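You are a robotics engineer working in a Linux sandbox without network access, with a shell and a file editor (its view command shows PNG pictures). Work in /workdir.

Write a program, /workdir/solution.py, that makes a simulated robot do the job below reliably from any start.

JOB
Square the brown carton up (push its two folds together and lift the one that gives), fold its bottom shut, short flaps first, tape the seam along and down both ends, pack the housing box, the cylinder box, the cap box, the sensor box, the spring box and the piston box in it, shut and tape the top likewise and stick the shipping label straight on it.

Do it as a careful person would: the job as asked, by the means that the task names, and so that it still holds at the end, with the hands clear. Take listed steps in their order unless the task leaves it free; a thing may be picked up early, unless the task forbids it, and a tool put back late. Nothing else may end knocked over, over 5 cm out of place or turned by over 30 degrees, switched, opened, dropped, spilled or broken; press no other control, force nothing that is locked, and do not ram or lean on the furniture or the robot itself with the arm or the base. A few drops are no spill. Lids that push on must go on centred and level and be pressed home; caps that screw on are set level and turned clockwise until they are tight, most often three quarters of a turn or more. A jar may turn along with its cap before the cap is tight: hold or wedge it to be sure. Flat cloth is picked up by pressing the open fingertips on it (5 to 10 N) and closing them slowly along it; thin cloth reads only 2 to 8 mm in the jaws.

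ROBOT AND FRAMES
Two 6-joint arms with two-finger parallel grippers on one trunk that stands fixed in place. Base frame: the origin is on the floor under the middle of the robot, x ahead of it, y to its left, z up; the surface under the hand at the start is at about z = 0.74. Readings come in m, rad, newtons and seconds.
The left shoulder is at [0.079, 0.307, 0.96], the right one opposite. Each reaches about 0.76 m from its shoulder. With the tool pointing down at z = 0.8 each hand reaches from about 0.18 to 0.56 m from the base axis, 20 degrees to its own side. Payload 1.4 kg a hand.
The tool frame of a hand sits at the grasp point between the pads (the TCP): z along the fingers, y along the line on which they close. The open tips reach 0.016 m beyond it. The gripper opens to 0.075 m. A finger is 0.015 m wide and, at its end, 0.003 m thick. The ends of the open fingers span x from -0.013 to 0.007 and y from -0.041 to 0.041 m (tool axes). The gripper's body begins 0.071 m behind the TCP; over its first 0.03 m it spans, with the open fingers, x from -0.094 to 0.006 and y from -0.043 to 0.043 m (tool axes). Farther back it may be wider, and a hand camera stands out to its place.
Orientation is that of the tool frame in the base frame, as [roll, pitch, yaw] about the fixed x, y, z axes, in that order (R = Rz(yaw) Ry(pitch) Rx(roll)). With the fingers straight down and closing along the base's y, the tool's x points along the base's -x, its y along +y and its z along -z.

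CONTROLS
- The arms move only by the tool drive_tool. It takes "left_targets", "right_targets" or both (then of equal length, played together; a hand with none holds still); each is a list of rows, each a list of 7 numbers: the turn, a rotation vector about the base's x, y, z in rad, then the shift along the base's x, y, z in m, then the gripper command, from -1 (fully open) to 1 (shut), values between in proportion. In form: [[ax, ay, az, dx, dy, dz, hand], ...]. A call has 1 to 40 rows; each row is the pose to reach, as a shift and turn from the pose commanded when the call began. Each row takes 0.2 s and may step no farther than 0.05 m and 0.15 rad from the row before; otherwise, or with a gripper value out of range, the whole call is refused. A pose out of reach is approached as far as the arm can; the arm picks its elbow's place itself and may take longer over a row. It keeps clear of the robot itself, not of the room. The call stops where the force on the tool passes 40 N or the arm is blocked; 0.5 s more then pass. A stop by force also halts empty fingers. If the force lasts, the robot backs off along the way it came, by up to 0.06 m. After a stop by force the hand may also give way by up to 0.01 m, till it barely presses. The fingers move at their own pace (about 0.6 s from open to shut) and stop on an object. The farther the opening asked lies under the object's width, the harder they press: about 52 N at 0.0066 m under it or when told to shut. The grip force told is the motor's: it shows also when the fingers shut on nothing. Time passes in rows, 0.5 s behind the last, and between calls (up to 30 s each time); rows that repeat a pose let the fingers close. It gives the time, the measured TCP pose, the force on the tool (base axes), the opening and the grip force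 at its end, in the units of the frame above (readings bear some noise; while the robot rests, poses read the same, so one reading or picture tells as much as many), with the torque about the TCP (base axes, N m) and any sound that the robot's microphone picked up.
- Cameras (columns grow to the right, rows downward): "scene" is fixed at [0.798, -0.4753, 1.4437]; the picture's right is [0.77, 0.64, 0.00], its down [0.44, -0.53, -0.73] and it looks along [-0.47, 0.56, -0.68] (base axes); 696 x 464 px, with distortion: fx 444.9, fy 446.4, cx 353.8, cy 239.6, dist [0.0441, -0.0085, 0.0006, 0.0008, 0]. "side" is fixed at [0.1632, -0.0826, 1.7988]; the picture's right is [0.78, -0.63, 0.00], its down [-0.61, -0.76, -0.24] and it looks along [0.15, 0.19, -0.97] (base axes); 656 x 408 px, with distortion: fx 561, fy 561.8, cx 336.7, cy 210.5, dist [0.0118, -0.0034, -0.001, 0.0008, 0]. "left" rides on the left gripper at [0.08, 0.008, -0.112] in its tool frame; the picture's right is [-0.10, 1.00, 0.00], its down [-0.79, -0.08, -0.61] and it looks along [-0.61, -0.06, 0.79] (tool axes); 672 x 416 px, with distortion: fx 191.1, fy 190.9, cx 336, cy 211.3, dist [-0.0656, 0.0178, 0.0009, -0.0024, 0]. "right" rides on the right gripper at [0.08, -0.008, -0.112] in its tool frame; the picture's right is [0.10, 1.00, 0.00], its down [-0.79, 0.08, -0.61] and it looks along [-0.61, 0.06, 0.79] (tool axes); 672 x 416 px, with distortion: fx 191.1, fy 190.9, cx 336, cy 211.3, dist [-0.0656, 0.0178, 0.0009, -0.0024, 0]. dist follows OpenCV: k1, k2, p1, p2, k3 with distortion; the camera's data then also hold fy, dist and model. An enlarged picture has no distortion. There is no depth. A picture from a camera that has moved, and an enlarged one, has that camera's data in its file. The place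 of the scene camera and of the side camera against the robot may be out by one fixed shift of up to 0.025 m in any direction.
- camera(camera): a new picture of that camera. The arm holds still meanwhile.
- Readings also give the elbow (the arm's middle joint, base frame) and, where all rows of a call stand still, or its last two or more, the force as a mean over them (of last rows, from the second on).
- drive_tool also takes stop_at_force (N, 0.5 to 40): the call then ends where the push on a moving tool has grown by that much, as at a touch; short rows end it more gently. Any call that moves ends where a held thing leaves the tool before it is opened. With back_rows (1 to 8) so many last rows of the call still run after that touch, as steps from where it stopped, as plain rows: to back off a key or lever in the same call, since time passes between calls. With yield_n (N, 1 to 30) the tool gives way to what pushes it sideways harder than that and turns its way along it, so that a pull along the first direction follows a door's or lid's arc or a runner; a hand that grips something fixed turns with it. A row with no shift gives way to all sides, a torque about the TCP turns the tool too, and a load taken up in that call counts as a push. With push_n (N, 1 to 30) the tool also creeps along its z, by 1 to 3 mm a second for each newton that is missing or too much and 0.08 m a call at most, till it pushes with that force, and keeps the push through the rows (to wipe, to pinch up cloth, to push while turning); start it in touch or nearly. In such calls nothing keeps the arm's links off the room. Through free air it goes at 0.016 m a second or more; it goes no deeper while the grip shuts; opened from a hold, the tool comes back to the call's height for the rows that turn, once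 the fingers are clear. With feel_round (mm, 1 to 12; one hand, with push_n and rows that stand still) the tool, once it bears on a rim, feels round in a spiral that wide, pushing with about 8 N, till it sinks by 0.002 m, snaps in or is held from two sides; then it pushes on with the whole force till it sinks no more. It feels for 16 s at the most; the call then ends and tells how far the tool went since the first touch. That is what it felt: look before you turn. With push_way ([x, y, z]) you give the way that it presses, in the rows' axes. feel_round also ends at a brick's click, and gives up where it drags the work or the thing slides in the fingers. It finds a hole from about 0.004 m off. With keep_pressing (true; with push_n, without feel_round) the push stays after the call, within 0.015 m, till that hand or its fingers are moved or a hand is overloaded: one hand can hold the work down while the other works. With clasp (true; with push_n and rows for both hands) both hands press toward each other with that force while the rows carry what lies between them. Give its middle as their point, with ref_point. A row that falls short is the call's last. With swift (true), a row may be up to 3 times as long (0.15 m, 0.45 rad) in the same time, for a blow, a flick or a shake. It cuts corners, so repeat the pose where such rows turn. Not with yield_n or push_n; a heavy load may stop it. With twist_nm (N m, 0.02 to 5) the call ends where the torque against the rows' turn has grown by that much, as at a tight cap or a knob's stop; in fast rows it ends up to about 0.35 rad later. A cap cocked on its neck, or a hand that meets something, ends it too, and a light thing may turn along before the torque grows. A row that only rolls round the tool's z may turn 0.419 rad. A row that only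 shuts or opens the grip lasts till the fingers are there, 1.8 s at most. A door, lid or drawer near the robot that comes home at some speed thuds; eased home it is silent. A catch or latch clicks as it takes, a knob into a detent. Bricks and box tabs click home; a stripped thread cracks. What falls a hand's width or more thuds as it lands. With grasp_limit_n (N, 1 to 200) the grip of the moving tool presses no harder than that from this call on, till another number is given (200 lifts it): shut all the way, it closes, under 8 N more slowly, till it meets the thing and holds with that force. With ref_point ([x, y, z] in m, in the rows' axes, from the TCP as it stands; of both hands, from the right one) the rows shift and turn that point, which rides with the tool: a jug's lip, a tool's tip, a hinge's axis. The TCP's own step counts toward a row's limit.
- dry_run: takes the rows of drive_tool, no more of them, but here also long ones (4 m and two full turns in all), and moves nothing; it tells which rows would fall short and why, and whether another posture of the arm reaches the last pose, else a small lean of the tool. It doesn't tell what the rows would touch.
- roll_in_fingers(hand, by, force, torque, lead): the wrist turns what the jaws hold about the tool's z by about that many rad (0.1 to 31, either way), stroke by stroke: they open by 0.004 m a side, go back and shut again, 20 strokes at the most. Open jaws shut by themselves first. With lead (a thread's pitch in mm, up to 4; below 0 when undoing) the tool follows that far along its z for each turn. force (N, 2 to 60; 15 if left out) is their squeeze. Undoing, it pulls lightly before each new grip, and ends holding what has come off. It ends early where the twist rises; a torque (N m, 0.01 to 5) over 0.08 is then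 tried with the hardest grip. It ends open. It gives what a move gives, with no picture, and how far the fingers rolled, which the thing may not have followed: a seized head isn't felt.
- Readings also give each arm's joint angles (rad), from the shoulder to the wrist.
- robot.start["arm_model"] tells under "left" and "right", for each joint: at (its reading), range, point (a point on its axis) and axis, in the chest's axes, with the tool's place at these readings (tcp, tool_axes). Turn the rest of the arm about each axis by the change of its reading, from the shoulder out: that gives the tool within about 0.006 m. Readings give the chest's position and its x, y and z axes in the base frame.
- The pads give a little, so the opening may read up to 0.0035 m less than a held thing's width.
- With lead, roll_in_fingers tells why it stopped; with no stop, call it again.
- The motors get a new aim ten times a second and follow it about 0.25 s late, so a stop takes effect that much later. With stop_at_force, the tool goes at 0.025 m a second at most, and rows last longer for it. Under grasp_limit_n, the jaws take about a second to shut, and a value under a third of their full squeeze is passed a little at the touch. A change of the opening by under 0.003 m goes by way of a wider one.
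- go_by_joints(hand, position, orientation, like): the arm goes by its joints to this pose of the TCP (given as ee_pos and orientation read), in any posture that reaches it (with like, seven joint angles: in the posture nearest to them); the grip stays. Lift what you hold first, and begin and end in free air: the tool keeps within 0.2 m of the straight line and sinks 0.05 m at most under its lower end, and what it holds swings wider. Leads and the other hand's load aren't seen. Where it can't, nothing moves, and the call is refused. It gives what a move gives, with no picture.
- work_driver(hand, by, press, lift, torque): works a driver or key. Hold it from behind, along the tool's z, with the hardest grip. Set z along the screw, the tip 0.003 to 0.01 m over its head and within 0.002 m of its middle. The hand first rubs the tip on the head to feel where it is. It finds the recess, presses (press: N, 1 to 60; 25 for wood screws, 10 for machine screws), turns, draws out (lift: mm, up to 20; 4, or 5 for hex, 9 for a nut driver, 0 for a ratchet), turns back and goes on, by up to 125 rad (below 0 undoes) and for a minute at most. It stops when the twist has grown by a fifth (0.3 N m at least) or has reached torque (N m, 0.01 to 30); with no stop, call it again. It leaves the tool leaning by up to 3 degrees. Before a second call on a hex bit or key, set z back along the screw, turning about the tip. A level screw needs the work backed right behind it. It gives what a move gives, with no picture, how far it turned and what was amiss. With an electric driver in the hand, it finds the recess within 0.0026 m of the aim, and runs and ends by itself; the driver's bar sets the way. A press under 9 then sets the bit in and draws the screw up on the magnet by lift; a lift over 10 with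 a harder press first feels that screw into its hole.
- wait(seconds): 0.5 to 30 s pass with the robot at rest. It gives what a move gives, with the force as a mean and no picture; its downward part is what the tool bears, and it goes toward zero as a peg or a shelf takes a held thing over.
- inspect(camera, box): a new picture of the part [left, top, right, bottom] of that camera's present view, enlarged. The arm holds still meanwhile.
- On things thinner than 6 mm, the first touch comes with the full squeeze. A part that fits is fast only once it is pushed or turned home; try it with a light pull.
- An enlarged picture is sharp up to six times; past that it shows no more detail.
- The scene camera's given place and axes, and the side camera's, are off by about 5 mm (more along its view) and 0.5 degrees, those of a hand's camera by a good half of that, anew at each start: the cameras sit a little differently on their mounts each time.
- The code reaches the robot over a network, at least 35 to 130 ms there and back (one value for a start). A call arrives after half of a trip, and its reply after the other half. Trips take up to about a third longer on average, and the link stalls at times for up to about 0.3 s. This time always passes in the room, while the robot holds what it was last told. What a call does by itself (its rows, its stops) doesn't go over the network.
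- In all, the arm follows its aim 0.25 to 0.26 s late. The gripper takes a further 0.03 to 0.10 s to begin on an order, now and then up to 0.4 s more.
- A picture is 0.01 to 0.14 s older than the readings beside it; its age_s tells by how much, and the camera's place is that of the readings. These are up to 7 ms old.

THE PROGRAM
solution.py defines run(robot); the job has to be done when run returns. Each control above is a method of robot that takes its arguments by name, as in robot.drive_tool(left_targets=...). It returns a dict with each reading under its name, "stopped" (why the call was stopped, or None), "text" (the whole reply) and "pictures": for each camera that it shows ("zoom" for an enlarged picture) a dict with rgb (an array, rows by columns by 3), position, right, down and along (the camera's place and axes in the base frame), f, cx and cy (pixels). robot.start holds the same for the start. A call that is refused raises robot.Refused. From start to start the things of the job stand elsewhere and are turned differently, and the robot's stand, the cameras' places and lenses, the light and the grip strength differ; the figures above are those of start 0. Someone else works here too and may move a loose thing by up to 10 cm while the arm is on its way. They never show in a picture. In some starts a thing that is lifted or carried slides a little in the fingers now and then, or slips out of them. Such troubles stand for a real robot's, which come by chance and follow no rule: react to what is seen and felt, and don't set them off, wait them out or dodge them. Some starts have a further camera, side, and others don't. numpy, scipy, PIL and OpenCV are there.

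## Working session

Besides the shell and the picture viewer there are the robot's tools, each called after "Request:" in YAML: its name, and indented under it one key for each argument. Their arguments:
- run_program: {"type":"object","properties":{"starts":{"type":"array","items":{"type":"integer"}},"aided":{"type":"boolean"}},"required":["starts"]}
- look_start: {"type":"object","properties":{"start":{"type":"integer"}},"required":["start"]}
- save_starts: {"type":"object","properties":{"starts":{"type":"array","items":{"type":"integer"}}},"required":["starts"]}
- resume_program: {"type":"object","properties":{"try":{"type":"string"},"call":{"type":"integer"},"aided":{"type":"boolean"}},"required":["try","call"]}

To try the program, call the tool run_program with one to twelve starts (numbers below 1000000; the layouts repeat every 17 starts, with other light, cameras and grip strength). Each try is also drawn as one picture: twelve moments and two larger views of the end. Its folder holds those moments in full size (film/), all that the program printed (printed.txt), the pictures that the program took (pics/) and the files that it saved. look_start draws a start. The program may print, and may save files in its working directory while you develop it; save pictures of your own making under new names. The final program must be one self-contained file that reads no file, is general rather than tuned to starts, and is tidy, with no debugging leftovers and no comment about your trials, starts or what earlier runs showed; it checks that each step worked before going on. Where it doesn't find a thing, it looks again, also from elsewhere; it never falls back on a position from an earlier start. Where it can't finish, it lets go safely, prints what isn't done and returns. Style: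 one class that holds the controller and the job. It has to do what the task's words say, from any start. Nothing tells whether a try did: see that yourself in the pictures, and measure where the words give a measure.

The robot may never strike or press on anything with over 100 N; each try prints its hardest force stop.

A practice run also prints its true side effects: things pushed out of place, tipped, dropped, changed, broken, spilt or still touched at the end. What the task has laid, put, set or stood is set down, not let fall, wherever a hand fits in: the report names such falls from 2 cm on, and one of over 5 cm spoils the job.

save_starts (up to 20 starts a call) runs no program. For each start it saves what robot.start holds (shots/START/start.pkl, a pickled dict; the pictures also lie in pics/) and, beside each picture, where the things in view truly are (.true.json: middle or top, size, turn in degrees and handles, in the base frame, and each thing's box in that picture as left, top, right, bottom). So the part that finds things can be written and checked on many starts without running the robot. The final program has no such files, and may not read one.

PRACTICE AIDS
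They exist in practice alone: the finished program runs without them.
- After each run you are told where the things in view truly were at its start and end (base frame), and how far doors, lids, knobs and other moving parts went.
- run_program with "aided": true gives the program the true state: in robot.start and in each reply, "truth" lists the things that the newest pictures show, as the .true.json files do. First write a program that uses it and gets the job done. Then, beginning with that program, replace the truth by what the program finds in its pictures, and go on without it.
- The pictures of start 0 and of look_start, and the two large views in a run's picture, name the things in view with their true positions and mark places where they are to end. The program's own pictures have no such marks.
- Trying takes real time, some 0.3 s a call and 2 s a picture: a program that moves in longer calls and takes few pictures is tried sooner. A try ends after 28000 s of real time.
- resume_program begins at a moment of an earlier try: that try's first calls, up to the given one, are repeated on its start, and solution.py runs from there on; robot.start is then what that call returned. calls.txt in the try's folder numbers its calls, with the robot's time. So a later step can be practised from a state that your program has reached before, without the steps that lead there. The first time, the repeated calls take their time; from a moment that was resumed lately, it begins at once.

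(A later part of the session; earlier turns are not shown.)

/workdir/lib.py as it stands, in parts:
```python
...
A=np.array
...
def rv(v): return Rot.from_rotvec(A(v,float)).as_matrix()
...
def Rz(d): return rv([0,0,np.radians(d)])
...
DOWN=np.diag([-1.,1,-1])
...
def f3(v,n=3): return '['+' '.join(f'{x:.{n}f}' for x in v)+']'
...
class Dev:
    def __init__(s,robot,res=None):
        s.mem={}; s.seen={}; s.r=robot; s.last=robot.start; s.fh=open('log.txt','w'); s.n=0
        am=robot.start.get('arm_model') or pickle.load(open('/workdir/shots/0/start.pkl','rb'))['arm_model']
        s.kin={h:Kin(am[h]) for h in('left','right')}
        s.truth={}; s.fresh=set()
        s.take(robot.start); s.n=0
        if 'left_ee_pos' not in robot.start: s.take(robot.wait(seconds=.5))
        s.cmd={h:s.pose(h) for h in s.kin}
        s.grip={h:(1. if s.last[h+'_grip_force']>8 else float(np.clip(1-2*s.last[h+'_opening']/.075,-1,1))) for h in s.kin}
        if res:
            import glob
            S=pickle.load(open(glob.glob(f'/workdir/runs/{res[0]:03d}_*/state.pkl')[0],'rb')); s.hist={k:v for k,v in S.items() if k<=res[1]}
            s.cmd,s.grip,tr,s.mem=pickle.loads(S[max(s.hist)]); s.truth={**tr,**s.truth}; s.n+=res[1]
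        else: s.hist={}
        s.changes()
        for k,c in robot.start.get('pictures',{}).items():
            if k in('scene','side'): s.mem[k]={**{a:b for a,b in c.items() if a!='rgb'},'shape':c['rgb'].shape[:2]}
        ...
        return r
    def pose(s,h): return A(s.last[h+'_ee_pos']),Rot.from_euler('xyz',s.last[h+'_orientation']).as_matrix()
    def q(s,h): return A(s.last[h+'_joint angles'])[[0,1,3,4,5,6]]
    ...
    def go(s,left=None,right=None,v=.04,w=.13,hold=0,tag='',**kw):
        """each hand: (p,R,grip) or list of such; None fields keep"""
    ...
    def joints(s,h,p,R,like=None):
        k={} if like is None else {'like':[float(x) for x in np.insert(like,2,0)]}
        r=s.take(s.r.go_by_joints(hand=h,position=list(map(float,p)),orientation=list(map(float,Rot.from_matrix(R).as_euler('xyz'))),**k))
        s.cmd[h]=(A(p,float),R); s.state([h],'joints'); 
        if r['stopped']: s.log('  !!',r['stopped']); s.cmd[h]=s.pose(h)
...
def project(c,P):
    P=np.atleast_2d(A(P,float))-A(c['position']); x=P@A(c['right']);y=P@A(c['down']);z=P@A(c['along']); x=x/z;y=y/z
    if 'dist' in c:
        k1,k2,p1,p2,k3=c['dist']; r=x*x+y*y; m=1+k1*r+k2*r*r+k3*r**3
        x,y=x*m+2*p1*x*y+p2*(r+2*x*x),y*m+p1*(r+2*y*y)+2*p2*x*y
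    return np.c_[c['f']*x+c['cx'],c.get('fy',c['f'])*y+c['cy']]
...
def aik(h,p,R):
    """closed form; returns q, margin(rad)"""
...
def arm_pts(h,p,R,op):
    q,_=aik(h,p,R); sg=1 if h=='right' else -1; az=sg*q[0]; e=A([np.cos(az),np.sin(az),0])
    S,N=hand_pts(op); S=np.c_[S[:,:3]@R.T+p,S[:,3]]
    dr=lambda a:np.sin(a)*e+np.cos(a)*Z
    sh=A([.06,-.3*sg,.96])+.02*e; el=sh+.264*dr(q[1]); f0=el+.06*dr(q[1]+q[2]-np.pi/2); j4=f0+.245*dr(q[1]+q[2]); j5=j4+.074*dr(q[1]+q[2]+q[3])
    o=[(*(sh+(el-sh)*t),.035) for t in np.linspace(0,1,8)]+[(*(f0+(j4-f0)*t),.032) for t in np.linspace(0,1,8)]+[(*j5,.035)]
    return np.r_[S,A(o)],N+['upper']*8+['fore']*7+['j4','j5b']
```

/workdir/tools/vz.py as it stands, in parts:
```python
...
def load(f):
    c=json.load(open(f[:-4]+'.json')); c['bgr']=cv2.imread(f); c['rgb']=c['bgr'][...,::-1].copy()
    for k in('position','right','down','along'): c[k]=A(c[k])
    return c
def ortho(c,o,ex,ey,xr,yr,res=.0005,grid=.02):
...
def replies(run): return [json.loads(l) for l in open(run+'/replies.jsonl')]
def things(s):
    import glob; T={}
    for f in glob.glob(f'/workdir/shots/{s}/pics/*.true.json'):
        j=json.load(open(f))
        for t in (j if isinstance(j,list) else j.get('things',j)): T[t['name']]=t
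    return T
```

```bash
cd /workdir
cat tools/mont.py; python3 - <<'E'
import sys; sys.path.insert(0,'tools')
from vz import *
import os
ims=[]
for s in range(17):
    c=load(f'shots/{s}/pics/000_scene.png')
    print(s,f3(c['position'],2),round(c['f']),c['bgr'].shape[:2],end=' ')
    if os.path.exists(f'shots/{s}/pics/000_side.png'):
        d=load(f'shots/{s}/pics/000_side.png'); print('side',f3(d['position'],2),round(d['f']),end=' ')
    l=load(f'shots/{s}/pics/000_left.png'); print('hand f',round(l['f']),l['bgr'].shape[:2])
    u,v=project(c,[.35,-.03,.8])[0]; k=.52*c['f']/np.linalg.norm(A([.35,0,.8])-c['position'])
    M=A([[k/200,0,u-k],[0,k/200,v-k*.7]])
    im=cv2.warpAffine(c['bgr'],M,(400,280),flags=cv2.WARP_INVERSE_MAP|cv2.INTER_LINEAR); cv2.putText(im,str(s),(3,18),0,.6,(0,255,255),2); ims.append(im)
ims+=[ims[0]*0]*3
cv2.imwrite('v/a.png',np.vstack([np.hstack(ims[i:i+4]) for i in range(0,20,4)]))
E
```

```text
import sys, cv2, numpy as np
def mont(files,out,cols=3,scale=1.0,labels=None):
    ims=[cv2.imread(f) if isinstance(f,str) else f for f in files]
    ims=[cv2.resize(i,None,fx=scale,fy=scale,interpolation=cv2.INTER_AREA if scale<1 else cv2.INTER_CUBIC) for i in ims]
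    h=max(i.shape[0] for i in ims); w=max(i.shape[1] for i in ims)
    rows=(len(ims)+cols-1)//cols
    M=np.zeros((rows*h,cols*w,3),np.uint8)
    for k,i in enumerate(ims):
        r,c=divmod(k,cols); M[r*h:r*h+i.shape[0],c*w:c*w+i.shape[1]]=i
        t=labels[k] if labels else (files[k][-28:] if isinstance(files[k],str) else str(k))
        cv2.putText(M,t,(c*w+3,r*h+14),cv2.FONT_HERSHEY_SIMPLEX,0.45,(0,255,255),1)
    cv2.imwrite(out,M)
if __name__=='__main__':
    mont(sys.argv[4:],sys.argv[1],int(sys.argv[2]),float(sys.argv[3]))
0 [0.80 -0.48 1.44] 445 (464, 696) side [0.16 -0.08 1.80] 561 hand f 191 (416, 672)
1 [0.25 -0.61 1.60] 536 (464, 696) side [0.65 0.32 1.78] 496 hand f 191 (416, 672)
2 [0.02 -0.04 1.46] 276 (464, 696) side [0.45 0.02 1.87] 488 hand f 191 (416, 672)
3 [0.28 -0.54 1.56] 480 (464, 696) side [0.53 0.28 2.15] 557 hand f 191 (416, 672)
4 [0.30 -0.73 1.57] 454 (464, 696) side [0.83 -0.09 2.10] 561 hand f 191 (416, 672)
5 [0.25 -0.63 1.59] 472 (464, 696) side [0.31 0.12 1.83] 486 hand f 191 (416, 672)
6 [0.61 -0.79 1.45] 424 (464, 696) side [0.22 -0.04 1.83] 545 hand f 191 (416, 672)
7 [0.81 -0.82 1.42] 428 (464, 696) side [0.36 0.21 1.79] 351 hand f 191 (416, 672)
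8 [0.39 -0.82 1.33] 586 (464, 696) side [0.66 -0.11 1.76] 368 hand f 191 (416, 672)
9 [0.18 -0.90 1.82] 627 (464, 696) side [0.51 0.12 2.18] 561 hand f 191 (416, 672)
10 [0.71 -0.45 1.58] 373 (464, 696) side [-0.03 0.31 2.18] 561 hand f 191 (416, 672)
11 [0.34 -0.74 1.48] 575 (464, 696) side [0.73 0.12 1.77] 523 hand f 191 (416, 672)
12 [0.85 -0.38 1.60] 383 (464, 696) side [0.12 0.43 2.16] 487 hand f 191 (416, 672)
13 [0.88 0.28 1.65] 563 (464, 696) side [0.21 0.40 1.74] 419 hand f 191 (416, 672)
14 [0.46 -0.78 1.45] 467 (464, 696) side [0.27 -0.32 1.78] 429 hand f 191 (416, 672)
15 [0.16 -0.85 1.40] 627 (464, 696) side [0.72 0.09 1.75] 499 hand f 191 (416, 672)
16 [0.73 -0.36 1.58] 382 (464, 696) side [0.07 0.38 1.77] 402 hand f 191 (416, 672)
```

View /workdir/v/a.png

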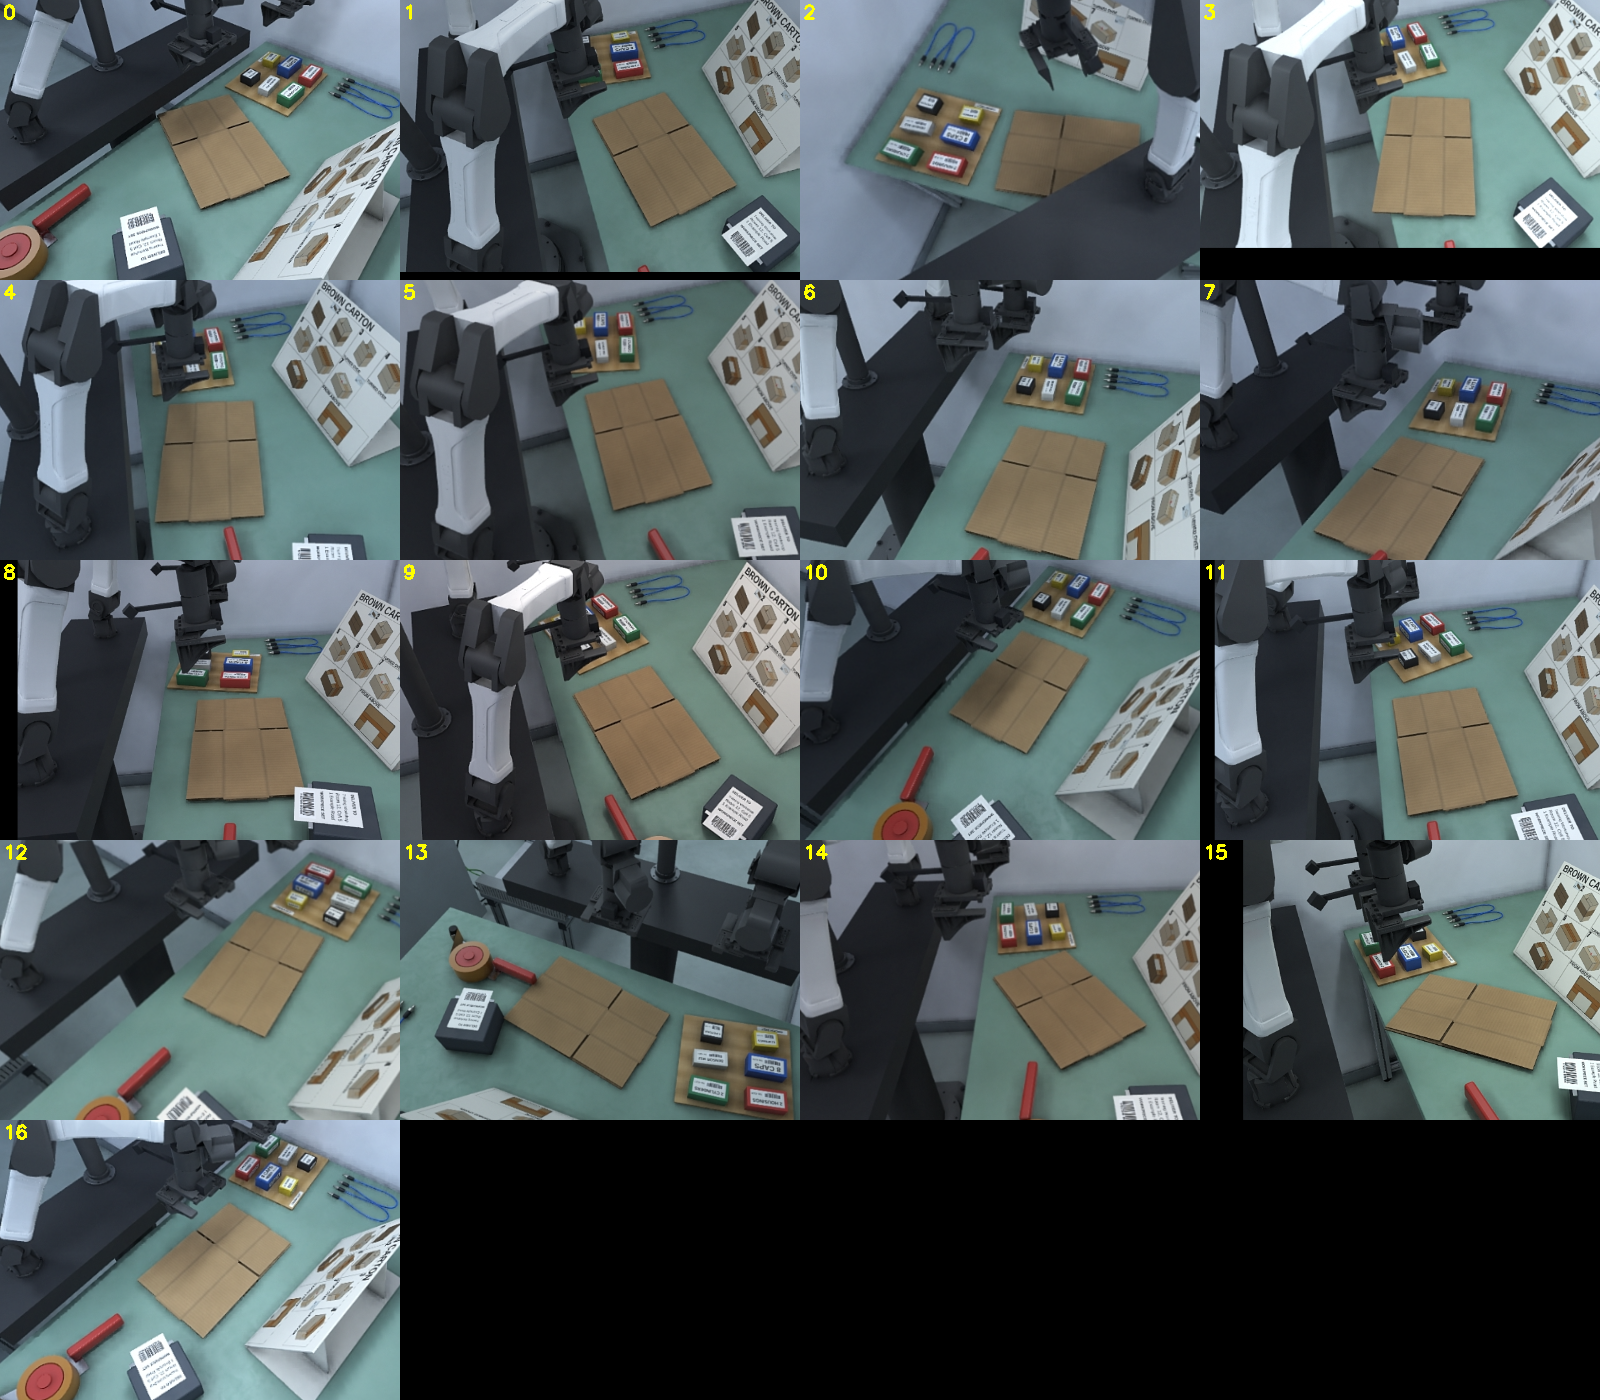

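Request:
save_starts:
  starts: [17,35,53,71,89,107,125,143,161,179,197,215,233,251,269,287,305,500001,700003,900007]

```text
shots/17: start.pkl, pics/000_scene.true.json, pics/000_right.true.json, pics/000_left.true.json, pics/000_side.true.json
shots/35: start.pkl, pics/000_scene.true.json, pics/000_right.true.json, pics/000_left.true.json, pics/000_side.true.json
shots/53: start.pkl, pics/000_scene.true.json, pics/000_right.true.json, pics/000_left.true.json, pics/000_side.true.json
shots/71: start.pkl, pics/000_scene.true.json, pics/000_right.true.json, pics/000_left.true.json, pics/000_side.true.json
shots/89: start.pkl, pics/000_scene.true.json, pics/000_right.true.json, pics/000_left.true.json, pics/000_side.true.json
shots/107: start.pkl, pics/000_scene.true.json, pics/000_right.true.json, pics/000_left.true.json, pics/000_side.true.json
shots/125: start.pkl, pics/000_scene.true.json, pics/000_right.true.json, pics/000_left.true.json, pics/000_side.true.json
shots/143: start.pkl, pics/000_scene.true.json, pics/000_right.true.json, pics/000_left.true.json, pics/000_side.true.json
shots/161: start.pkl, pics/000_scene.true.json, pics/000_right.true.json, pics/000_left.true.json, pics/000_side.true.json
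shots/179: start.pkl, pics/000_scene.true.json, pics/000_right.true.json, pics/000_left.true.json, pics/000_side.true.json
shots/197: start.pkl, pics/000_scene.true.json, pics/000_right.true.json, pics/000_left.true.json, pics/000_side.true.json
shots/215: start.pkl, pics/000_scene.true.json, pics/000_right.true.json, pics/000_left.true.json, pics/000_side.true.json
shots/233: start.pkl, pics/000_scene.true.json, pics/000_right.true.json, pics/000_left.true.json, pics/000_side.true.json
shots/251: start.pkl, pics/000_scene.true.json, pics/000_right.true.json, pics/000_left.true.json, pics/000_side.true.json
shots/269: start.pkl, pics/000_scene.true.json, pics/000_right.true.json, pics/000_left.true.json, pics/000_side.true.json
shots/287: start.pkl, pics/000_scene.true.json, pics/000_right.true.json, pics/000_left.true.json, pics/000_side.true.json
shots/305: start.pkl, pics/000_scene.true.json, pics/000_right.true.json, pics/000_left.true.json, pics/000_side.true.json
shots/500001: start.pkl, pics/000_scene.true.json, pics/000_right.true.json, pics/000_left.true.json, pics/000_side.true.json
shots/700003: start.pkl, pics/000_scene.true.json, pics/000_right.true.json, pics/000_left.true.json, pics/000_side.true.json
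shots/900007: start.pkl, pics/000_scene.true.json, pics/000_right.true.json, pics/000_left.true.json, pics/000_side.true.json
```

```bash
cd /workdir; for s in $(ls shots | sort -n); do echo -n "$s:$(ls shots/$s/pics/*.png | wc -l) "; done
```

```text
0:4 1:4 2:4 3:4 4:4 5:4 6:4 7:4 8:4 9:4 10:4 11:4 12:4 13:4 14:4 15:4 16:4 17:4 35:4 53:4 71:4 89:4 107:4 125:4 143:4 161:4 179:4 197:4 215:4 233:4 251:4 269:4 287:4 305:4 500001:4 700003:4 900007:4 
```

```bash
cd /workdir; python3 - <<'E'
import sys; sys.path.insert(0,'tools')
from vz import *
ims=[]
for s in [17, 35, 53, 71, 89, 107, 125, 143, 161, 179, 197, 215, 233, 251, 269, 287, 305]:
    c=load(f'shots/{s}/pics/000_side.png'); c0=load(f'shots/{s%17}/pics/000_side.png');
    if s<60: print(s,f3(c['position']-c0['position']),c['f'],c0['f'], things(s)['brown carton']['centre'],things(s%17)['brown carton']['centre'])
    im=ortho(c,[0,0,.75],[0,-1,0],[1,0,0],(-.65,.55),(0,.84),res=.003,grid=0); cv2.putText(im,str(s%17),(3,18),0,.6,(0,255,255),2); ims.append(im)
for s,k in((17,'right'),(35,'left'),(53,'right')): ims.append(cv2.resize(load(f'shots/{s}/pics/000_{k}.png')['bgr'],ims[0].shape[1::-1],interpolation=cv2.INTER_AREA))
cv2.imwrite('v/a.png',np.vstack([np.hstack(ims[i:i+4]) for i in range(0,20,4)]))
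E
```

```text
17 [-0.084 0.016 -0.015] 557.0 561.0 [0.281, 0.073, 0.742] [0.281, 0.073, 0.742]
35 [-0.386 -0.564 0.027] 503.0 495.8 [0.486, 0.012, 0.742] [0.486, 0.012, 0.742]
53 [-0.017 0.007 -0.006] 449.2 488.0 [0.302, -0.127, 0.742] [0.302, -0.127, 0.742]
```

View /workdir/v/a.png

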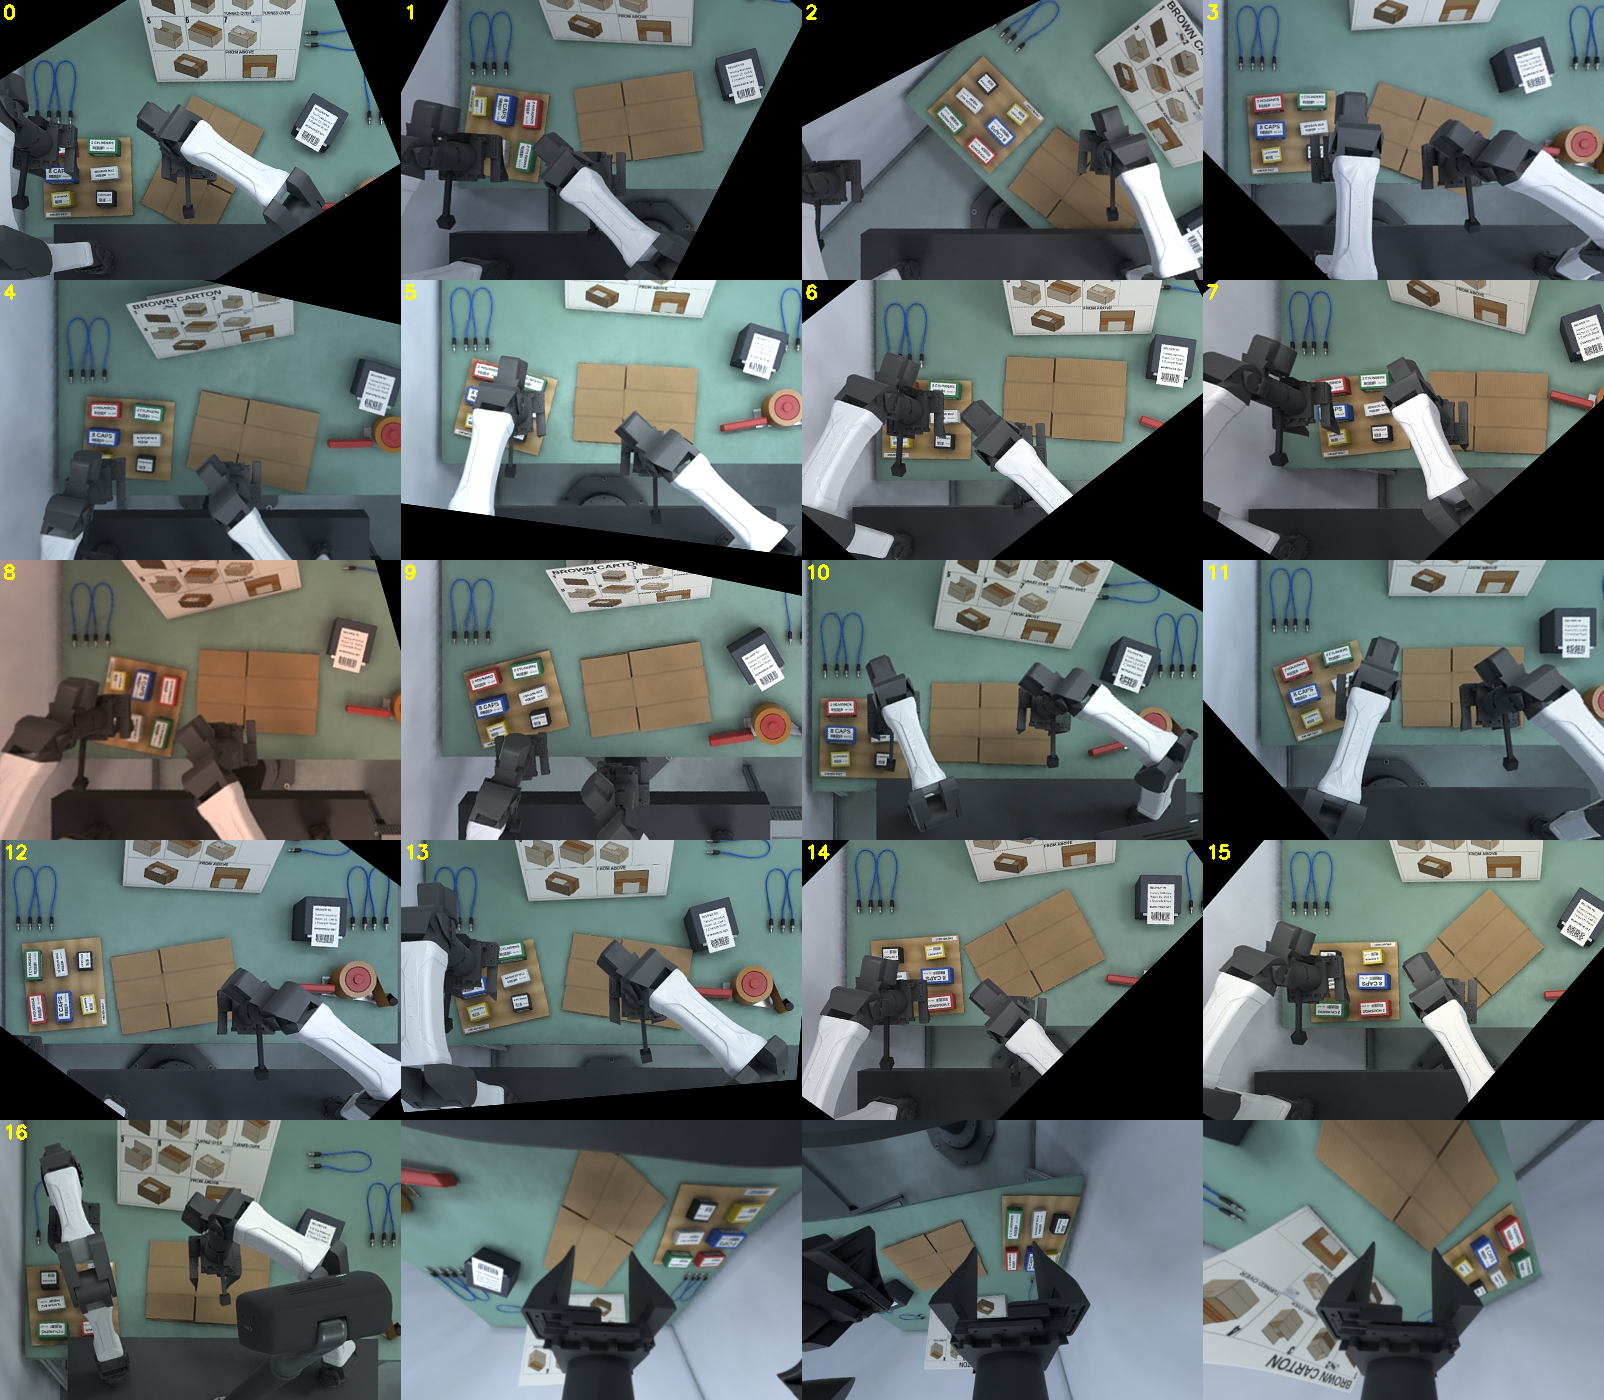

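```bash
cd /workdir; python3 - <<'E'
import sys; sys.path.insert(0,'tools')
from vz import *
T={}
for r in replies('runs/040_start10')+replies('runs/044_start10')[:3]:
    for t in r.get('truth') or []: T.setdefault(t['name'],t)
for s in range(17): 
    for k,t in things(s).items(): T.setdefault(k,t)
for k,t in T.items():
    if 'hose' in k: continue
    print({a:b for a,b in t.items() if a not in('box','picture','boxes')})
st=pickle.load(open('shots/0/start.pkl','rb')); print(st.keys(), {k:v for k,v in st['pictures']['left'].items() if k!='rgb'})
for s in (0,17,35,5):
    st=pickle.load(open(f'shots/{s}/start.pkl','rb'))
    for h in('left','right'):
        c=st['pictures'][h]; R=Rot.from_euler('xyz',st[h+'_orientation']).as_matrix()
        print(s,h,f3(R.T@(A(c['position'])-st[h+'_ee_pos']),4),f3(R.T@A(c['along'])),c['f'],c['cx'],c['cy'],c['dist'][:2], st['chest position'])
E
```

```text
{'name': 'brown carton', 'centre': [0.476, -0.087, 0.787], 'size': [0.22, 0.091, 0.004], 'yaw': -73.0, 'tilt': 90, 'foot_top_z': [0.742, 0.833]}
{'name': 'housing box', 'centre': [0.381, 0.541, 0.763], 'size': [0.088, 0.046, 0.03], 'yaw': -89.0, 'tilt': 0, 'foot_top_z': [0.748, 0.778]}
{'name': 'cylinder box', 'centre': [0.379, 0.415, 0.765], 'size': [0.088, 0.046, 0.034], 'yaw': -93.0, 'tilt': 0, 'foot_top_z': [0.748, 0.782]}
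{'name': 'cap box', 'centre': [0.301, 0.542, 0.766], 'size': [0.088, 0.046, 0.036], 'yaw': -92.0, 'tilt': 0, 'foot_top_z': [0.748, 0.784]}
{'name': 'sensor box', 'centre': [0.299, 0.412, 0.761], 'size': [0.08, 0.036, 0.026], 'yaw': -88.0, 'tilt': 0, 'foot_top_z': [0.748, 0.774]}
{'name': 'spring box', 'centre': [0.228, 0.544, 0.762], 'size': [0.056, 0.042, 0.028], 'yaw': -87.0, 'tilt': 0, 'foot_top_z': [0.748, 0.776]}
{'name': 'piston box', 'centre': [0.226, 0.414, 0.763], 'size': [0.052, 0.046, 0.03], 'yaw': -93.0, 'tilt': 0, 'foot_top_z': [0.748, 0.778]}
{'name': 'shipping label', 'centre': [0.48, -0.303, 0.815], 'size': [0.076, 0.114, 0.0], 'yaw': -110.0, 'tilt': 0, 'foot_top_z': [0.814, 0.816]}
{'name': 'brown carton left top flap', 'centre': [0.371, -0.004, 0.867], 'handles': [[0.371, -0.005, 0.897]], 'moves': 'turns', 'axis': [0.95, 0.31, 0.0], 'pivot': [0.37, -0.004, 0.829], 'now': 1.3, 'shut_open': [90.0, 0.0]}
{'name': 'brown carton right top flap', 'centre': [0.435, -0.217, 0.867], 'handles': [[0.434, -0.216, 0.897]], 'moves': 'turns', 'axis': [-0.95, -0.31, 0.0], 'pivot': [0.435, -0.218, 0.829], 'now': 1.5, 'shut_open': [90.0, 0.0]}
{'name': 'brown carton left wall', 'centre': [0.37, -0.004, 0.788], 'moves': 'turns', 'axis': [0.0, 0.0, -1.0], 'pivot': [0.3, -0.029, 0.788], 'now': 88.4, 'shut_open': [90.0, 0.0]}
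{'name': 'brown carton right wall', 'centre': [0.435, -0.218, 0.788], 'moves': 'turns', 'axis': [0.0, 0.0, -1.0], 'pivot': [0.505, -0.193, 0.787], 'now': 88.4, 'shut_open': [90.0, 0.0]}
{'name': 'label feeder', 'centre': [0.504, -0.312, 0.777], 'size': [0.12, 0.118, 0.075], 'yaw': -110.0, 'tilt': 0, 'foot_top_z': [0.74, 0.815]}
{'name': 'brown carton front top flap', 'centre': [0.476, -0.086, 0.871], 'handles': [[0.476, -0.086, 0.901]], 'moves': 'turns', 'axis': [0.29, -0.96, 0.0], 'pivot': [0.476, -0.087, 0.833], 'now': -0.5, 'shut_open': [90.0, 0.0]}
{'name': 'brown carton back top flap', 'centre': [0.33, -0.134, 0.872], 'handles': [[0.331, -0.134, 0.901]], 'moves': 'turns', 'axis': [-0.29, 0.96, 0.0], 'pivot': [0.33, -0.135, 0.833], 'now': 1.2, 'shut_open': [90.0, 0.0]}
{'name': 'brown carton right bottom flap', 'centre': [0.423, -0.181, 0.746], 'handles': [[0.436, -0.146, 0.746]], 'moves': 'turns', 'axis': [0.95, 0.31, 0.0], 'pivot': [0.435, -0.218, 0.746], 'now': 90.5, 'shut_open': [90.0, 0.0]}
{'name': 'brown carton inside', 'top': [0.402, -0.109, 0.748], 'size': [0.208, 0.138], 'yaw': -73.0}
{'name': 'brown carton left bottom flap', 'centre': [0.385, -0.038, 0.746], 'handles': [[0.371, -0.074, 0.747]], 'moves': 'turns', 'axis': [-0.96, -0.3, 0.0], 'pivot': [0.374, -0.002, 0.746], 'now': 90.7, 'shut_open': [90.0, 0.0]}
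{'name': 'brown carton back wall', 'centre': [0.33, -0.132, 0.788], 'moves': 'turns', 'axis': [0.0, 0.0, -1.0], 'pivot': [0.362, -0.238, 0.788], 'now': 91.6, 'shut_open': [90.0, 0.0]}
{'name': 'red tape gun', 'centre': [0.297, -0.349, 0.769], 'size': [0.307, 0.125, 0.058], 'yaw': -76.0, 'tilt': 0, 'foot_top_z': [0.74, 0.798], 'handles': [[0.258, -0.262, 0.769]]}
{'name': 'brown carton front bottom flap', 'centre': [0.38, -0.122, 0.907], 'handles': [[0.395, -0.078, 0.907]], 'moves': 'turns', 'axis': [-0.38, 0.93, 0.0], 'pivot': [0.345, -0.137, 0.907], 'now': 90.5, 'shut_open': [90.0, 0.0]}
{'name': 'brown carton back bottom flap', 'centre': [0.453, -0.097, 0.907], 'handles': [[0.439, -0.141, 0.907]], 'moves': 'turns', 'axis': [0.38, -0.93, 0.0], 'pivot': [0.489, -0.083, 0.907], 'now': 90.1, 'shut_open': [90.0, 0.0]}
{'name': 'order board', 'centre': [0.315, 0.389, 0.744], 'size': [0.27, 0.24, 0.008], 'yaw': -88.0, 'tilt': 0, 'foot_top_z': [0.74, 0.748]}
dict_keys(['stopped', 'text', 'time_s', 'left_ee_pos', 'left_orientation', 'left_force', 'left_wrist_torque', 'left_opening', 'left_grip_force', 'left_joint angles', 'left_elbow', 'right_ee_pos', 'right_orientation', 'right_force', 'right_wrist_torque', 'right_opening', 'right_grip_force', 'right_joint angles', 'right_elbow', 'chest position', 'chest axes', 'pictures', 'arm_model']) {'position': array([0.1908, 0.4053, 1.0669]), 'right': array([0.0969, 0.9953, 0.0066]), 'down': array([ 0.7885, -0.0808,  0.6097]), 'along': array([ 0.6075, -0.0538, -0.7926]), 'f': 191.1, 'cx': 336.0, 'cy': 211.3, 'fy': 190.9, 'dist': array([-0.0656,  0.0178,  0.0009, -0.0024,  0.    ]), 'model': 'radial', 'age_s': 0.032}
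0 left [0.0798 0.0080 -0.1107] [-0.609 -0.059 0.791] 191.1 336.0 211.3 [-0.0656  0.0178] [0.0, 0.0001, 0.96]
0 right [0.0797 -0.0078 -0.1120] [-0.608 0.060 0.791] 191.1 336.0 211.3 [-0.0656  0.0178] [0.0, 0.0001, 0.96]
17 left [0.0803 0.0078 -0.1107] [-0.610 -0.059 0.790] 191.1 336.0 211.3 [-0.0656  0.0178] [0.0002, 0.0001, 0.96]
17 right [0.0800 -0.0075 -0.1119] [-0.610 0.060 0.790] 191.1 336.0 211.3 [-0.0656  0.0178] [0.0002, 0.0001, 0.96]
35 left [0.0801 0.0074 -0.1113] [-0.608 -0.058 0.792] 191.1 336.0 211.3 [-0.0656  0.0178] [-0.0001, 0.0001, 0.9602]
35 right [0.0800 -0.0078 -0.1121] [-0.608 0.059 0.791] 191.1 336.0 211.3 [-0.0656  0.0178] [-0.0001, 0.0001, 0.9602]
5 left [0.0800 0.0077 -0.1109] [-0.611 -0.058 0.790] 191.1 336.0 211.3 [-0.0656  0.0178] [0.0, -0.0, 0.96]
5 right [0.0802 -0.0080 -0.1117] [-0.610 0.061 0.790] 191.1 336.0 211.3 [-0.0656  0.0178] [0.0, -0.0, 0.96]
```

```bash
cd /workdir; cat > solution.py <<'E'
import sys; sys.path.insert(0,'/workdir')
from lib import *
def run(robot):
    d=Dev(robot); t=d.truth['brown carton']; u=Rz(t['yaw'])[:,0]; c=A(t['centre'])+.075*u
    rng=np.random.default_rng(1)
    park={'left':(A([.25,.36,.97]),DOWN),'right':(A([.25,-.42,.97]),DOWN)}
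    d.go(**park)
    for h in('right','left'):
        cam=robot.start['pictures'][h]; R0=Rot.from_euler('xyz',robot.start[h+'_orientation']).as_matrix(); p0=A(robot.start[h+'_ee_pos'])
        L=[]
        while len(L)<22:
            p=A([rng.uniform(.22,.47),rng.uniform(-.25,.22),rng.uniform(.86,1.0)]); R=rv(rng.normal(0,.4,3)*[1,1,2])@DOWN
            q,m=aik(h,p,R)
            if m<.15: continue
            S,_=arm_pts(h,p,R,.075)
            if (S[:,2]-S[:,3]).min()<.83 or S[:25,0].min()<.19 or S[:,0].max()>.52 or np.abs(S[:,1]).max()>.45: continue
            o='left' if h=='right' else 'right'; S2,_=arm_pts(o,*park[o],.075)
            if (np.linalg.norm(S[:,None,:3]-S2[None,:,:3],axis=2)-S[:,3:]-S2[:,3]).min()<.08: continue
            x=p0+R0@R.T@(c-p)
            if (x-cam['position'])@cam['along']<.1: continue
            uv=project(cam,x)[0]
            if not(200<uv[0]<470 and 90<uv[1]<210): continue
            L.append((p,R,q))
        q=d.q(h)
        while L:
            p,R,q=L.pop(int(np.argmin([np.abs(l[2]-q).sum() for l in L])))
            try: d.go(**{h:(p,R,-1)},hold=1); d.cam(h)
            except RuntimeError: d.cmd[h]=d.pose(h)
        try: d.go(**{h:park[h]})
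        except RuntimeError: d.cmd[h]=d.pose(h); d.joints(h,*park[h])
    d.cam('scene'); d.cam('side')
E
```

```text
(no output)
```

Request:
run_program:
  starts: [4,12,161]
  aided: true

```text
start 4: the program crashed; ended at 0 s after 0 calls; force stops 0; side effects: none; picture: runs/046_start4/film.png
truly, at the start (base frame, m): housing box middle [0.45, 0.333, 0.763], turned -92.0 degrees; brown carton inside top [0.329, -0.026, 0.818], turned -101.0 degrees; cylinder box middle [0.441, 0.203, 0.765], turned -97.0 degrees; cap box middle [0.37, 0.338, 0.766], turned -95.0 degrees; sensor box middle [0.362, 0.208, 0.761], turned -91.0 degrees; spring box middle [0.297, 0.343, 0.762], turned -90.0 degrees; piston box middle [0.289, 0.213, 0.763], turned -96.0 degrees; shipping label middle [0.506, -0.466, 0.815], turned -106.0 degrees; brown carton front bottom flap middle [0.286, -0.017, 0.742], turned to 0.0 degrees (shut 90.0, open 0.0); brown carton left bottom flap middle [0.297, 0.016, 0.748], turned to 0.0 degrees (shut 90.0, open 0.0); brown carton left wall middle [0.375, 0.0, 0.748], turned to 2.0 degrees (shut 90.0, open 0.0); brown carton back bottom flap middle [0.256, -0.164, 0.751], turned to 0.0 degrees (shut 90.0, open 0.0); brown carton back wall middle [0.338, -0.181, 0.751], turned to 178.0 degrees (shut 90.0, open 0.0); brown carton right bottom flap middle [0.253, -0.199, 0.744], turned to -0.0 degrees (shut 90.0, open 0.0); brown carton left top flap middle [0.453, -0.015, 0.748], turned to 0.0 degrees (shut 90.0, open 0.0); brown carton right wall middle [0.331, -0.216, 0.744], turned to 2.0 degrees (shut 90.0, open 0.0)
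truly, at the end (base frame, m): housing box middle [0.45, 0.333, 0.763], turned -92.0 degrees; brown carton inside top [0.329, -0.026, 0.818], turned -101.0 degrees; cylinder box middle [0.441, 0.203, 0.765], turned -97.0 degrees; cap box middle [0.37, 0.338, 0.766], turned -95.0 degrees; sensor box middle [0.362, 0.208, 0.761], turned -91.0 degrees; spring box middle [0.297, 0.343, 0.762], turned -90.0 degrees; piston box middle [0.289, 0.213, 0.763], turned -96.0 degrees; shipping label middle [0.506, -0.466, 0.815], turned -106.0 degrees; brown carton front bottom flap middle [0.286, -0.017, 0.742], turned to 0.0 degrees (shut 90.0, open 0.0); brown carton left bottom flap middle [0.297, 0.016, 0.748], turned to 0.0 degrees (shut 90.0, open 0.0); brown carton left wall middle [0.375, 0.0, 0.748], turned to 2.0 degrees (shut 90.0, open 0.0); brown carton back bottom flap middle [0.256, -0.164, 0.751], turned to 0.0 degrees (shut 90.0, open 0.0); brown carton back wall middle [0.338, -0.181, 0.751], turned to 178.0 degrees (shut 90.0, open 0.0); brown carton right bottom flap middle [0.253, -0.199, 0.744], turned to -0.0 degrees (shut 90.0, open 0.0); brown carton left top flap middle [0.453, -0.015, 0.748], turned to 0.0 degrees (shut 90.0, open 0.0); brown carton right wall middle [0.331, -0.216, 0.744], turned to 2.0 degrees (shut 90.0, open 0.0)
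truly, parts that move: brown carton front bottom flap turns from 90 (shut) to 0 (open) degrees: 0 at the start, 0 to 0 on the way, 0 at the end; brown carton left bottom flap turns from 90 (shut) to 0 (open) degrees: 0 at the start, 0 to 0 on the way, 0 at the end; brown carton left wall turns from 90 (shut) to 0 (open) degrees: 2 at the start, 2 to 2 on the way, 2 at the end; brown carton back bottom flap turns from 90 (shut) to 0 (open) degrees: 0 at the start, 0 to 0 on the way, 0 at the end; brown carton back wall turns from 90 (shut) to 0 (open) degrees: 178 at the start, 178 to 178 on the way, 178 at the end; brown carton right bottom flap turns from 90 (shut) to 0 (open) degrees: -0 at the start, -0 to -0 on the way, -0 at the end; brown carton left top flap turns from 90 (shut) to 0 (open) degrees: 0 at the start, 0 to 0 on the way, 0 at the end; brown carton right wall turns from 90 (shut) to 0 (open) degrees: 2 at the start, 2 to 2 on the way, 2 at the end
Traceback (most recent call last):
  File "solution.py", line 4, in run
    d=Dev(robot); t=d.truth['brown carton']; u=Rz(t['yaw'])[:,0]; c=A(t['centre'])+.075*u
                    ~~~~~~~^^^^^^^^^^^^^^^^
KeyError: 'brown carton'

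start 12: the program ran to its end; ended at 93 s after 93 calls; force stops 0; side effects: none; picture: runs/046_start12/film.png
truly, at the start (base frame, m): brown carton middle [0.396, 0.189, 0.742], turned -81.0 degrees; housing box middle [0.339, 0.531, 0.763], turned 7.0 degrees; brown carton inside top [0.356, 0.183, 0.818], turned -81.0 degrees; cylinder box middle [0.469, 0.542, 0.765], turned 2.0 degrees; cap box middle [0.346, 0.451, 0.766], turned 4.0 degrees; sensor box middle [0.475, 0.462, 0.761], turned 8.0 degrees; spring box middle [0.352, 0.378, 0.762], turned 9.0 degrees; piston box middle [0.482, 0.389, 0.763], turned 3.0 degrees; shipping label middle [0.57, -0.298, 0.815], turned -93.0 degrees; brown carton back bottom flap middle [0.336, 0.028, 0.751], turned to 0.0 degrees (shut 90.0, open 0.0); brown carton front bottom flap middle [0.313, 0.176, 0.742], turned to 0.0 degrees (shut 90.0, open 0.0); brown carton back wall middle [0.418, 0.041, 0.751], turned to 178.0 degrees (shut 90.0, open 0.0); brown carton left bottom flap middle [0.311, 0.211, 0.748], turned to 0.0 degrees (shut 90.0, open 0.0); brown carton left wall middle [0.39, 0.224, 0.748], turned to 2.0 degrees (shut 90.0, open 0.0); order board middle [0.414, 0.452, 0.744], turned 5.0 degrees; brown carton left top flap middle [0.469, 0.236, 0.748], turned to 0.0 degrees (shut 90.0, open 0.0)
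truly, at the end (base frame, m): housing box middle [0.339, 0.531, 0.763], turned 7.0 degrees; brown carton inside top [0.356, 0.183, 0.818], turned -81.0 degrees; cylinder box middle [0.469, 0.542, 0.765], turned 2.0 degrees; cap box middle [0.346, 0.451, 0.766], turned 4.0 degrees; sensor box middle [0.475, 0.462, 0.761], turned 8.0 degrees; spring box middle [0.352, 0.378, 0.762], turned 9.0 degrees; piston box middle [0.482, 0.389, 0.763], turned 3.0 degrees; shipping label middle [0.57, -0.298, 0.815], turned -93.0 degrees; red tape gun middle [0.414, -0.368, 0.769], turned -92.0 degrees; brown carton left bottom flap middle [0.311, 0.211, 0.748], turned to 0.0 degrees (shut 90.0, open 0.0); brown carton left wall middle [0.39, 0.224, 0.748], turned to 2.0 degrees (shut 90.0, open 0.0); order board middle [0.414, 0.452, 0.744], turned 5.0 degrees; brown carton front bottom flap middle [0.313, 0.176, 0.742], turned to 0.0 degrees (shut 90.0, open 0.0); brown carton left top flap middle [0.469, 0.236, 0.748], turned to 0.0 degrees (shut 90.0, open 0.0); brown carton front top flap middle [0.478, 0.202, 0.742], turned to 0.0 degrees (shut 90.0, open 0.0); brown carton back bottom flap middle [0.336, 0.028, 0.751], turned to 0.0 degrees (shut 90.0, open 0.0)
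truly, parts that move: brown carton back bottom flap turns from 90 (shut) to 0 (open) degrees: 0 at the start, 0 to 0 on the way, 0 at the end; brown carton front bottom flap turns from 90 (shut) to 0 (open) degrees: 0 at the start, 0 to 0 on the way, 0 at the end; brown carton back wall turns from 90 (shut) to 0 (open) degrees: 178 at the start, 178 to 178 on the way, 178 at the end; brown carton left bottom flap turns from 90 (shut) to 0 (open) degrees: 0 at the start, 0 to 0 on the way, 0 at the end; brown carton left wall turns from 90 (shut) to 0 (open) degrees: 2 at the start, 2 to 2 on the way, 2 at the end; brown carton left top flap turns from 90 (shut) to 0 (open) degrees: 0 at the start, 0 to 0 on the way, 0 at the end; brown carton front top flap turns from 90 (shut) to 0 (open) degrees: 0 at the start, 0 to 0 on the way, 0 at the end; brown carton right bottom flap turns from 90 (shut) to 0 (open) degrees: -0 at the start, -0 to -0 on the way, -0 at the end

start 161: the program ran to its end; ended at 103 s after 93 calls; force stops 0; side effects: none; picture: runs/046_start161/film.png
truly, at the start (base frame, m): brown carton middle [0.449, -0.041, 0.742], turned -93.0 degrees; housing box middle [0.449, 0.144, 0.763], turned 171.0 degrees; brown carton inside top [0.409, -0.039, 0.818], turned -93.0 degrees; cylinder box middle [0.321, 0.17, 0.765], turned 166.0 degrees; cap box middle [0.465, 0.223, 0.766], turned 168.0 degrees; sensor box middle [0.337, 0.248, 0.761], turned 172.0 degrees; spring box middle [0.479, 0.295, 0.762], turned 173.0 degrees; piston box middle [0.351, 0.32, 0.763], turned 167.0 degrees; shipping label middle [0.57, -0.389, 0.815], turned -103.0 degrees; order board middle [0.399, 0.241, 0.744], turned 169.0 degrees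; brown carton front bottom flap middle [0.365, -0.037, 0.742], turned to 0.0 degrees (shut 90.0, open 0.0); brown carton left bottom flap middle [0.371, -0.002, 0.748], turned to 0.0 degrees (shut 90.0, open 0.0); brown carton back bottom flap middle [0.357, -0.187, 0.751], turned to 0.0 degrees (shut 90.0, open 0.0); brown carton right bottom flap middle [0.36, -0.222, 0.744], turned to -0.0 degrees (shut 90.0, open 0.0); brown carton left wall middle [0.45, -0.006, 0.748], turned to 2.0 degrees (shut 90.0, open 0.0); brown carton back wall middle [0.441, -0.191, 0.751], turned to 178.0 degrees (shut 90.0, open 0.0)
truly, at the end (base frame, m): housing box middle [0.449, 0.144, 0.763], turned 171.0 degrees; brown carton inside top [0.409, -0.039, 0.818], turned -93.0 degrees; cylinder box middle [0.321, 0.17, 0.765], turned 166.0 degrees; cap box middle [0.465, 0.223, 0.766], turned 168.0 degrees; sensor box middle [0.337, 0.248, 0.761], turned 172.0 degrees; spring box middle [0.479, 0.295, 0.762], turned 173.0 degrees; piston box middle [0.351, 0.32, 0.763], turned 167.0 degrees; shipping label middle [0.57, -0.389, 0.815], turned -103.0 degrees; red tape gun middle [0.397, -0.536, 0.769], turned -97.0 degrees; order board middle [0.399, 0.241, 0.744], turned 169.0 degrees; brown carton right bottom flap middle [0.36, -0.222, 0.744], turned to -0.0 degrees (shut 90.0, open 0.0); brown carton back bottom flap middle [0.357, -0.187, 0.751], turned to 0.0 degrees (shut 90.0, open 0.0); brown carton right wall middle [0.439, -0.226, 0.744], turned to 2.0 degrees (shut 90.0, open 0.0); brown carton back wall middle [0.441, -0.191, 0.751], turned to 178.0 degrees (shut 90.0, open 0.0); label feeder middle [0.595, -0.395, 0.777], turned -103.0 degrees; brown carton right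 top flap middle [0.519, -0.23, 0.744], turned to -0.0 degrees (shut 90.0, open 0.0)
truly, parts that move: brown carton front bottom flap turns from 90 (shut) to 0 (open) degrees: 0 at the start, 0 to 0 on the way, 0 at the end; brown carton left bottom flap turns from 90 (shut) to 0 (open) degrees: 0 at the start, 0 to 0 on the way, 0 at the end; brown carton back bottom flap turns from 90 (shut) to 0 (open) degrees: 0 at the start, 0 to 0 on the way, 0 at the end; brown carton right bottom flap turns from 90 (shut) to 0 (open) degrees: -0 at the start, -0 to -0 on the way, -0 at the end; brown carton left wall turns from 90 (shut) to 0 (open) degrees: 2 at the start, 2 to 2 on the way, 2 at the end; brown carton back wall turns from 90 (shut) to 0 (open) degrees: 178 at the start, 178 to 178 on the way, 178 at the end; brown carton right wall turns from 90 (shut) to 0 (open) degrees: 2 at the start, 2 to 2 on the way, 2 at the end; brown carton right top flap turns from 90 (shut) to 0 (open) degrees: -0 at the start, -0 to -0 on the way, -0 at the end
```

```bash
cd /workdir; ls -d runs/* | tail -3; for r in $(ls -d runs/* | tail -3); do stat -c '%y' $r/pics/000_scene.png $r/log.txt | cut -c12-19 | tr '\n' ' '; tail -1 $r/calls.txt; done; ls $r/pics | head -12
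```

```text
runs/046_start12
runs/046_start161
runs/046_start4
00:00:00 15:16:56 93 93.4 s camera
00:00:00 15:17:03 93 103.1 s camera
00:00:00 15:15:39 000_left.json
000_left.png
000_right.json
000_right.png
000_scene.json
000_scene.png
000_side.json
000_side.pngtail: cannot open 'runs/046_start4/calls.txt' for reading: No such file or directory
```

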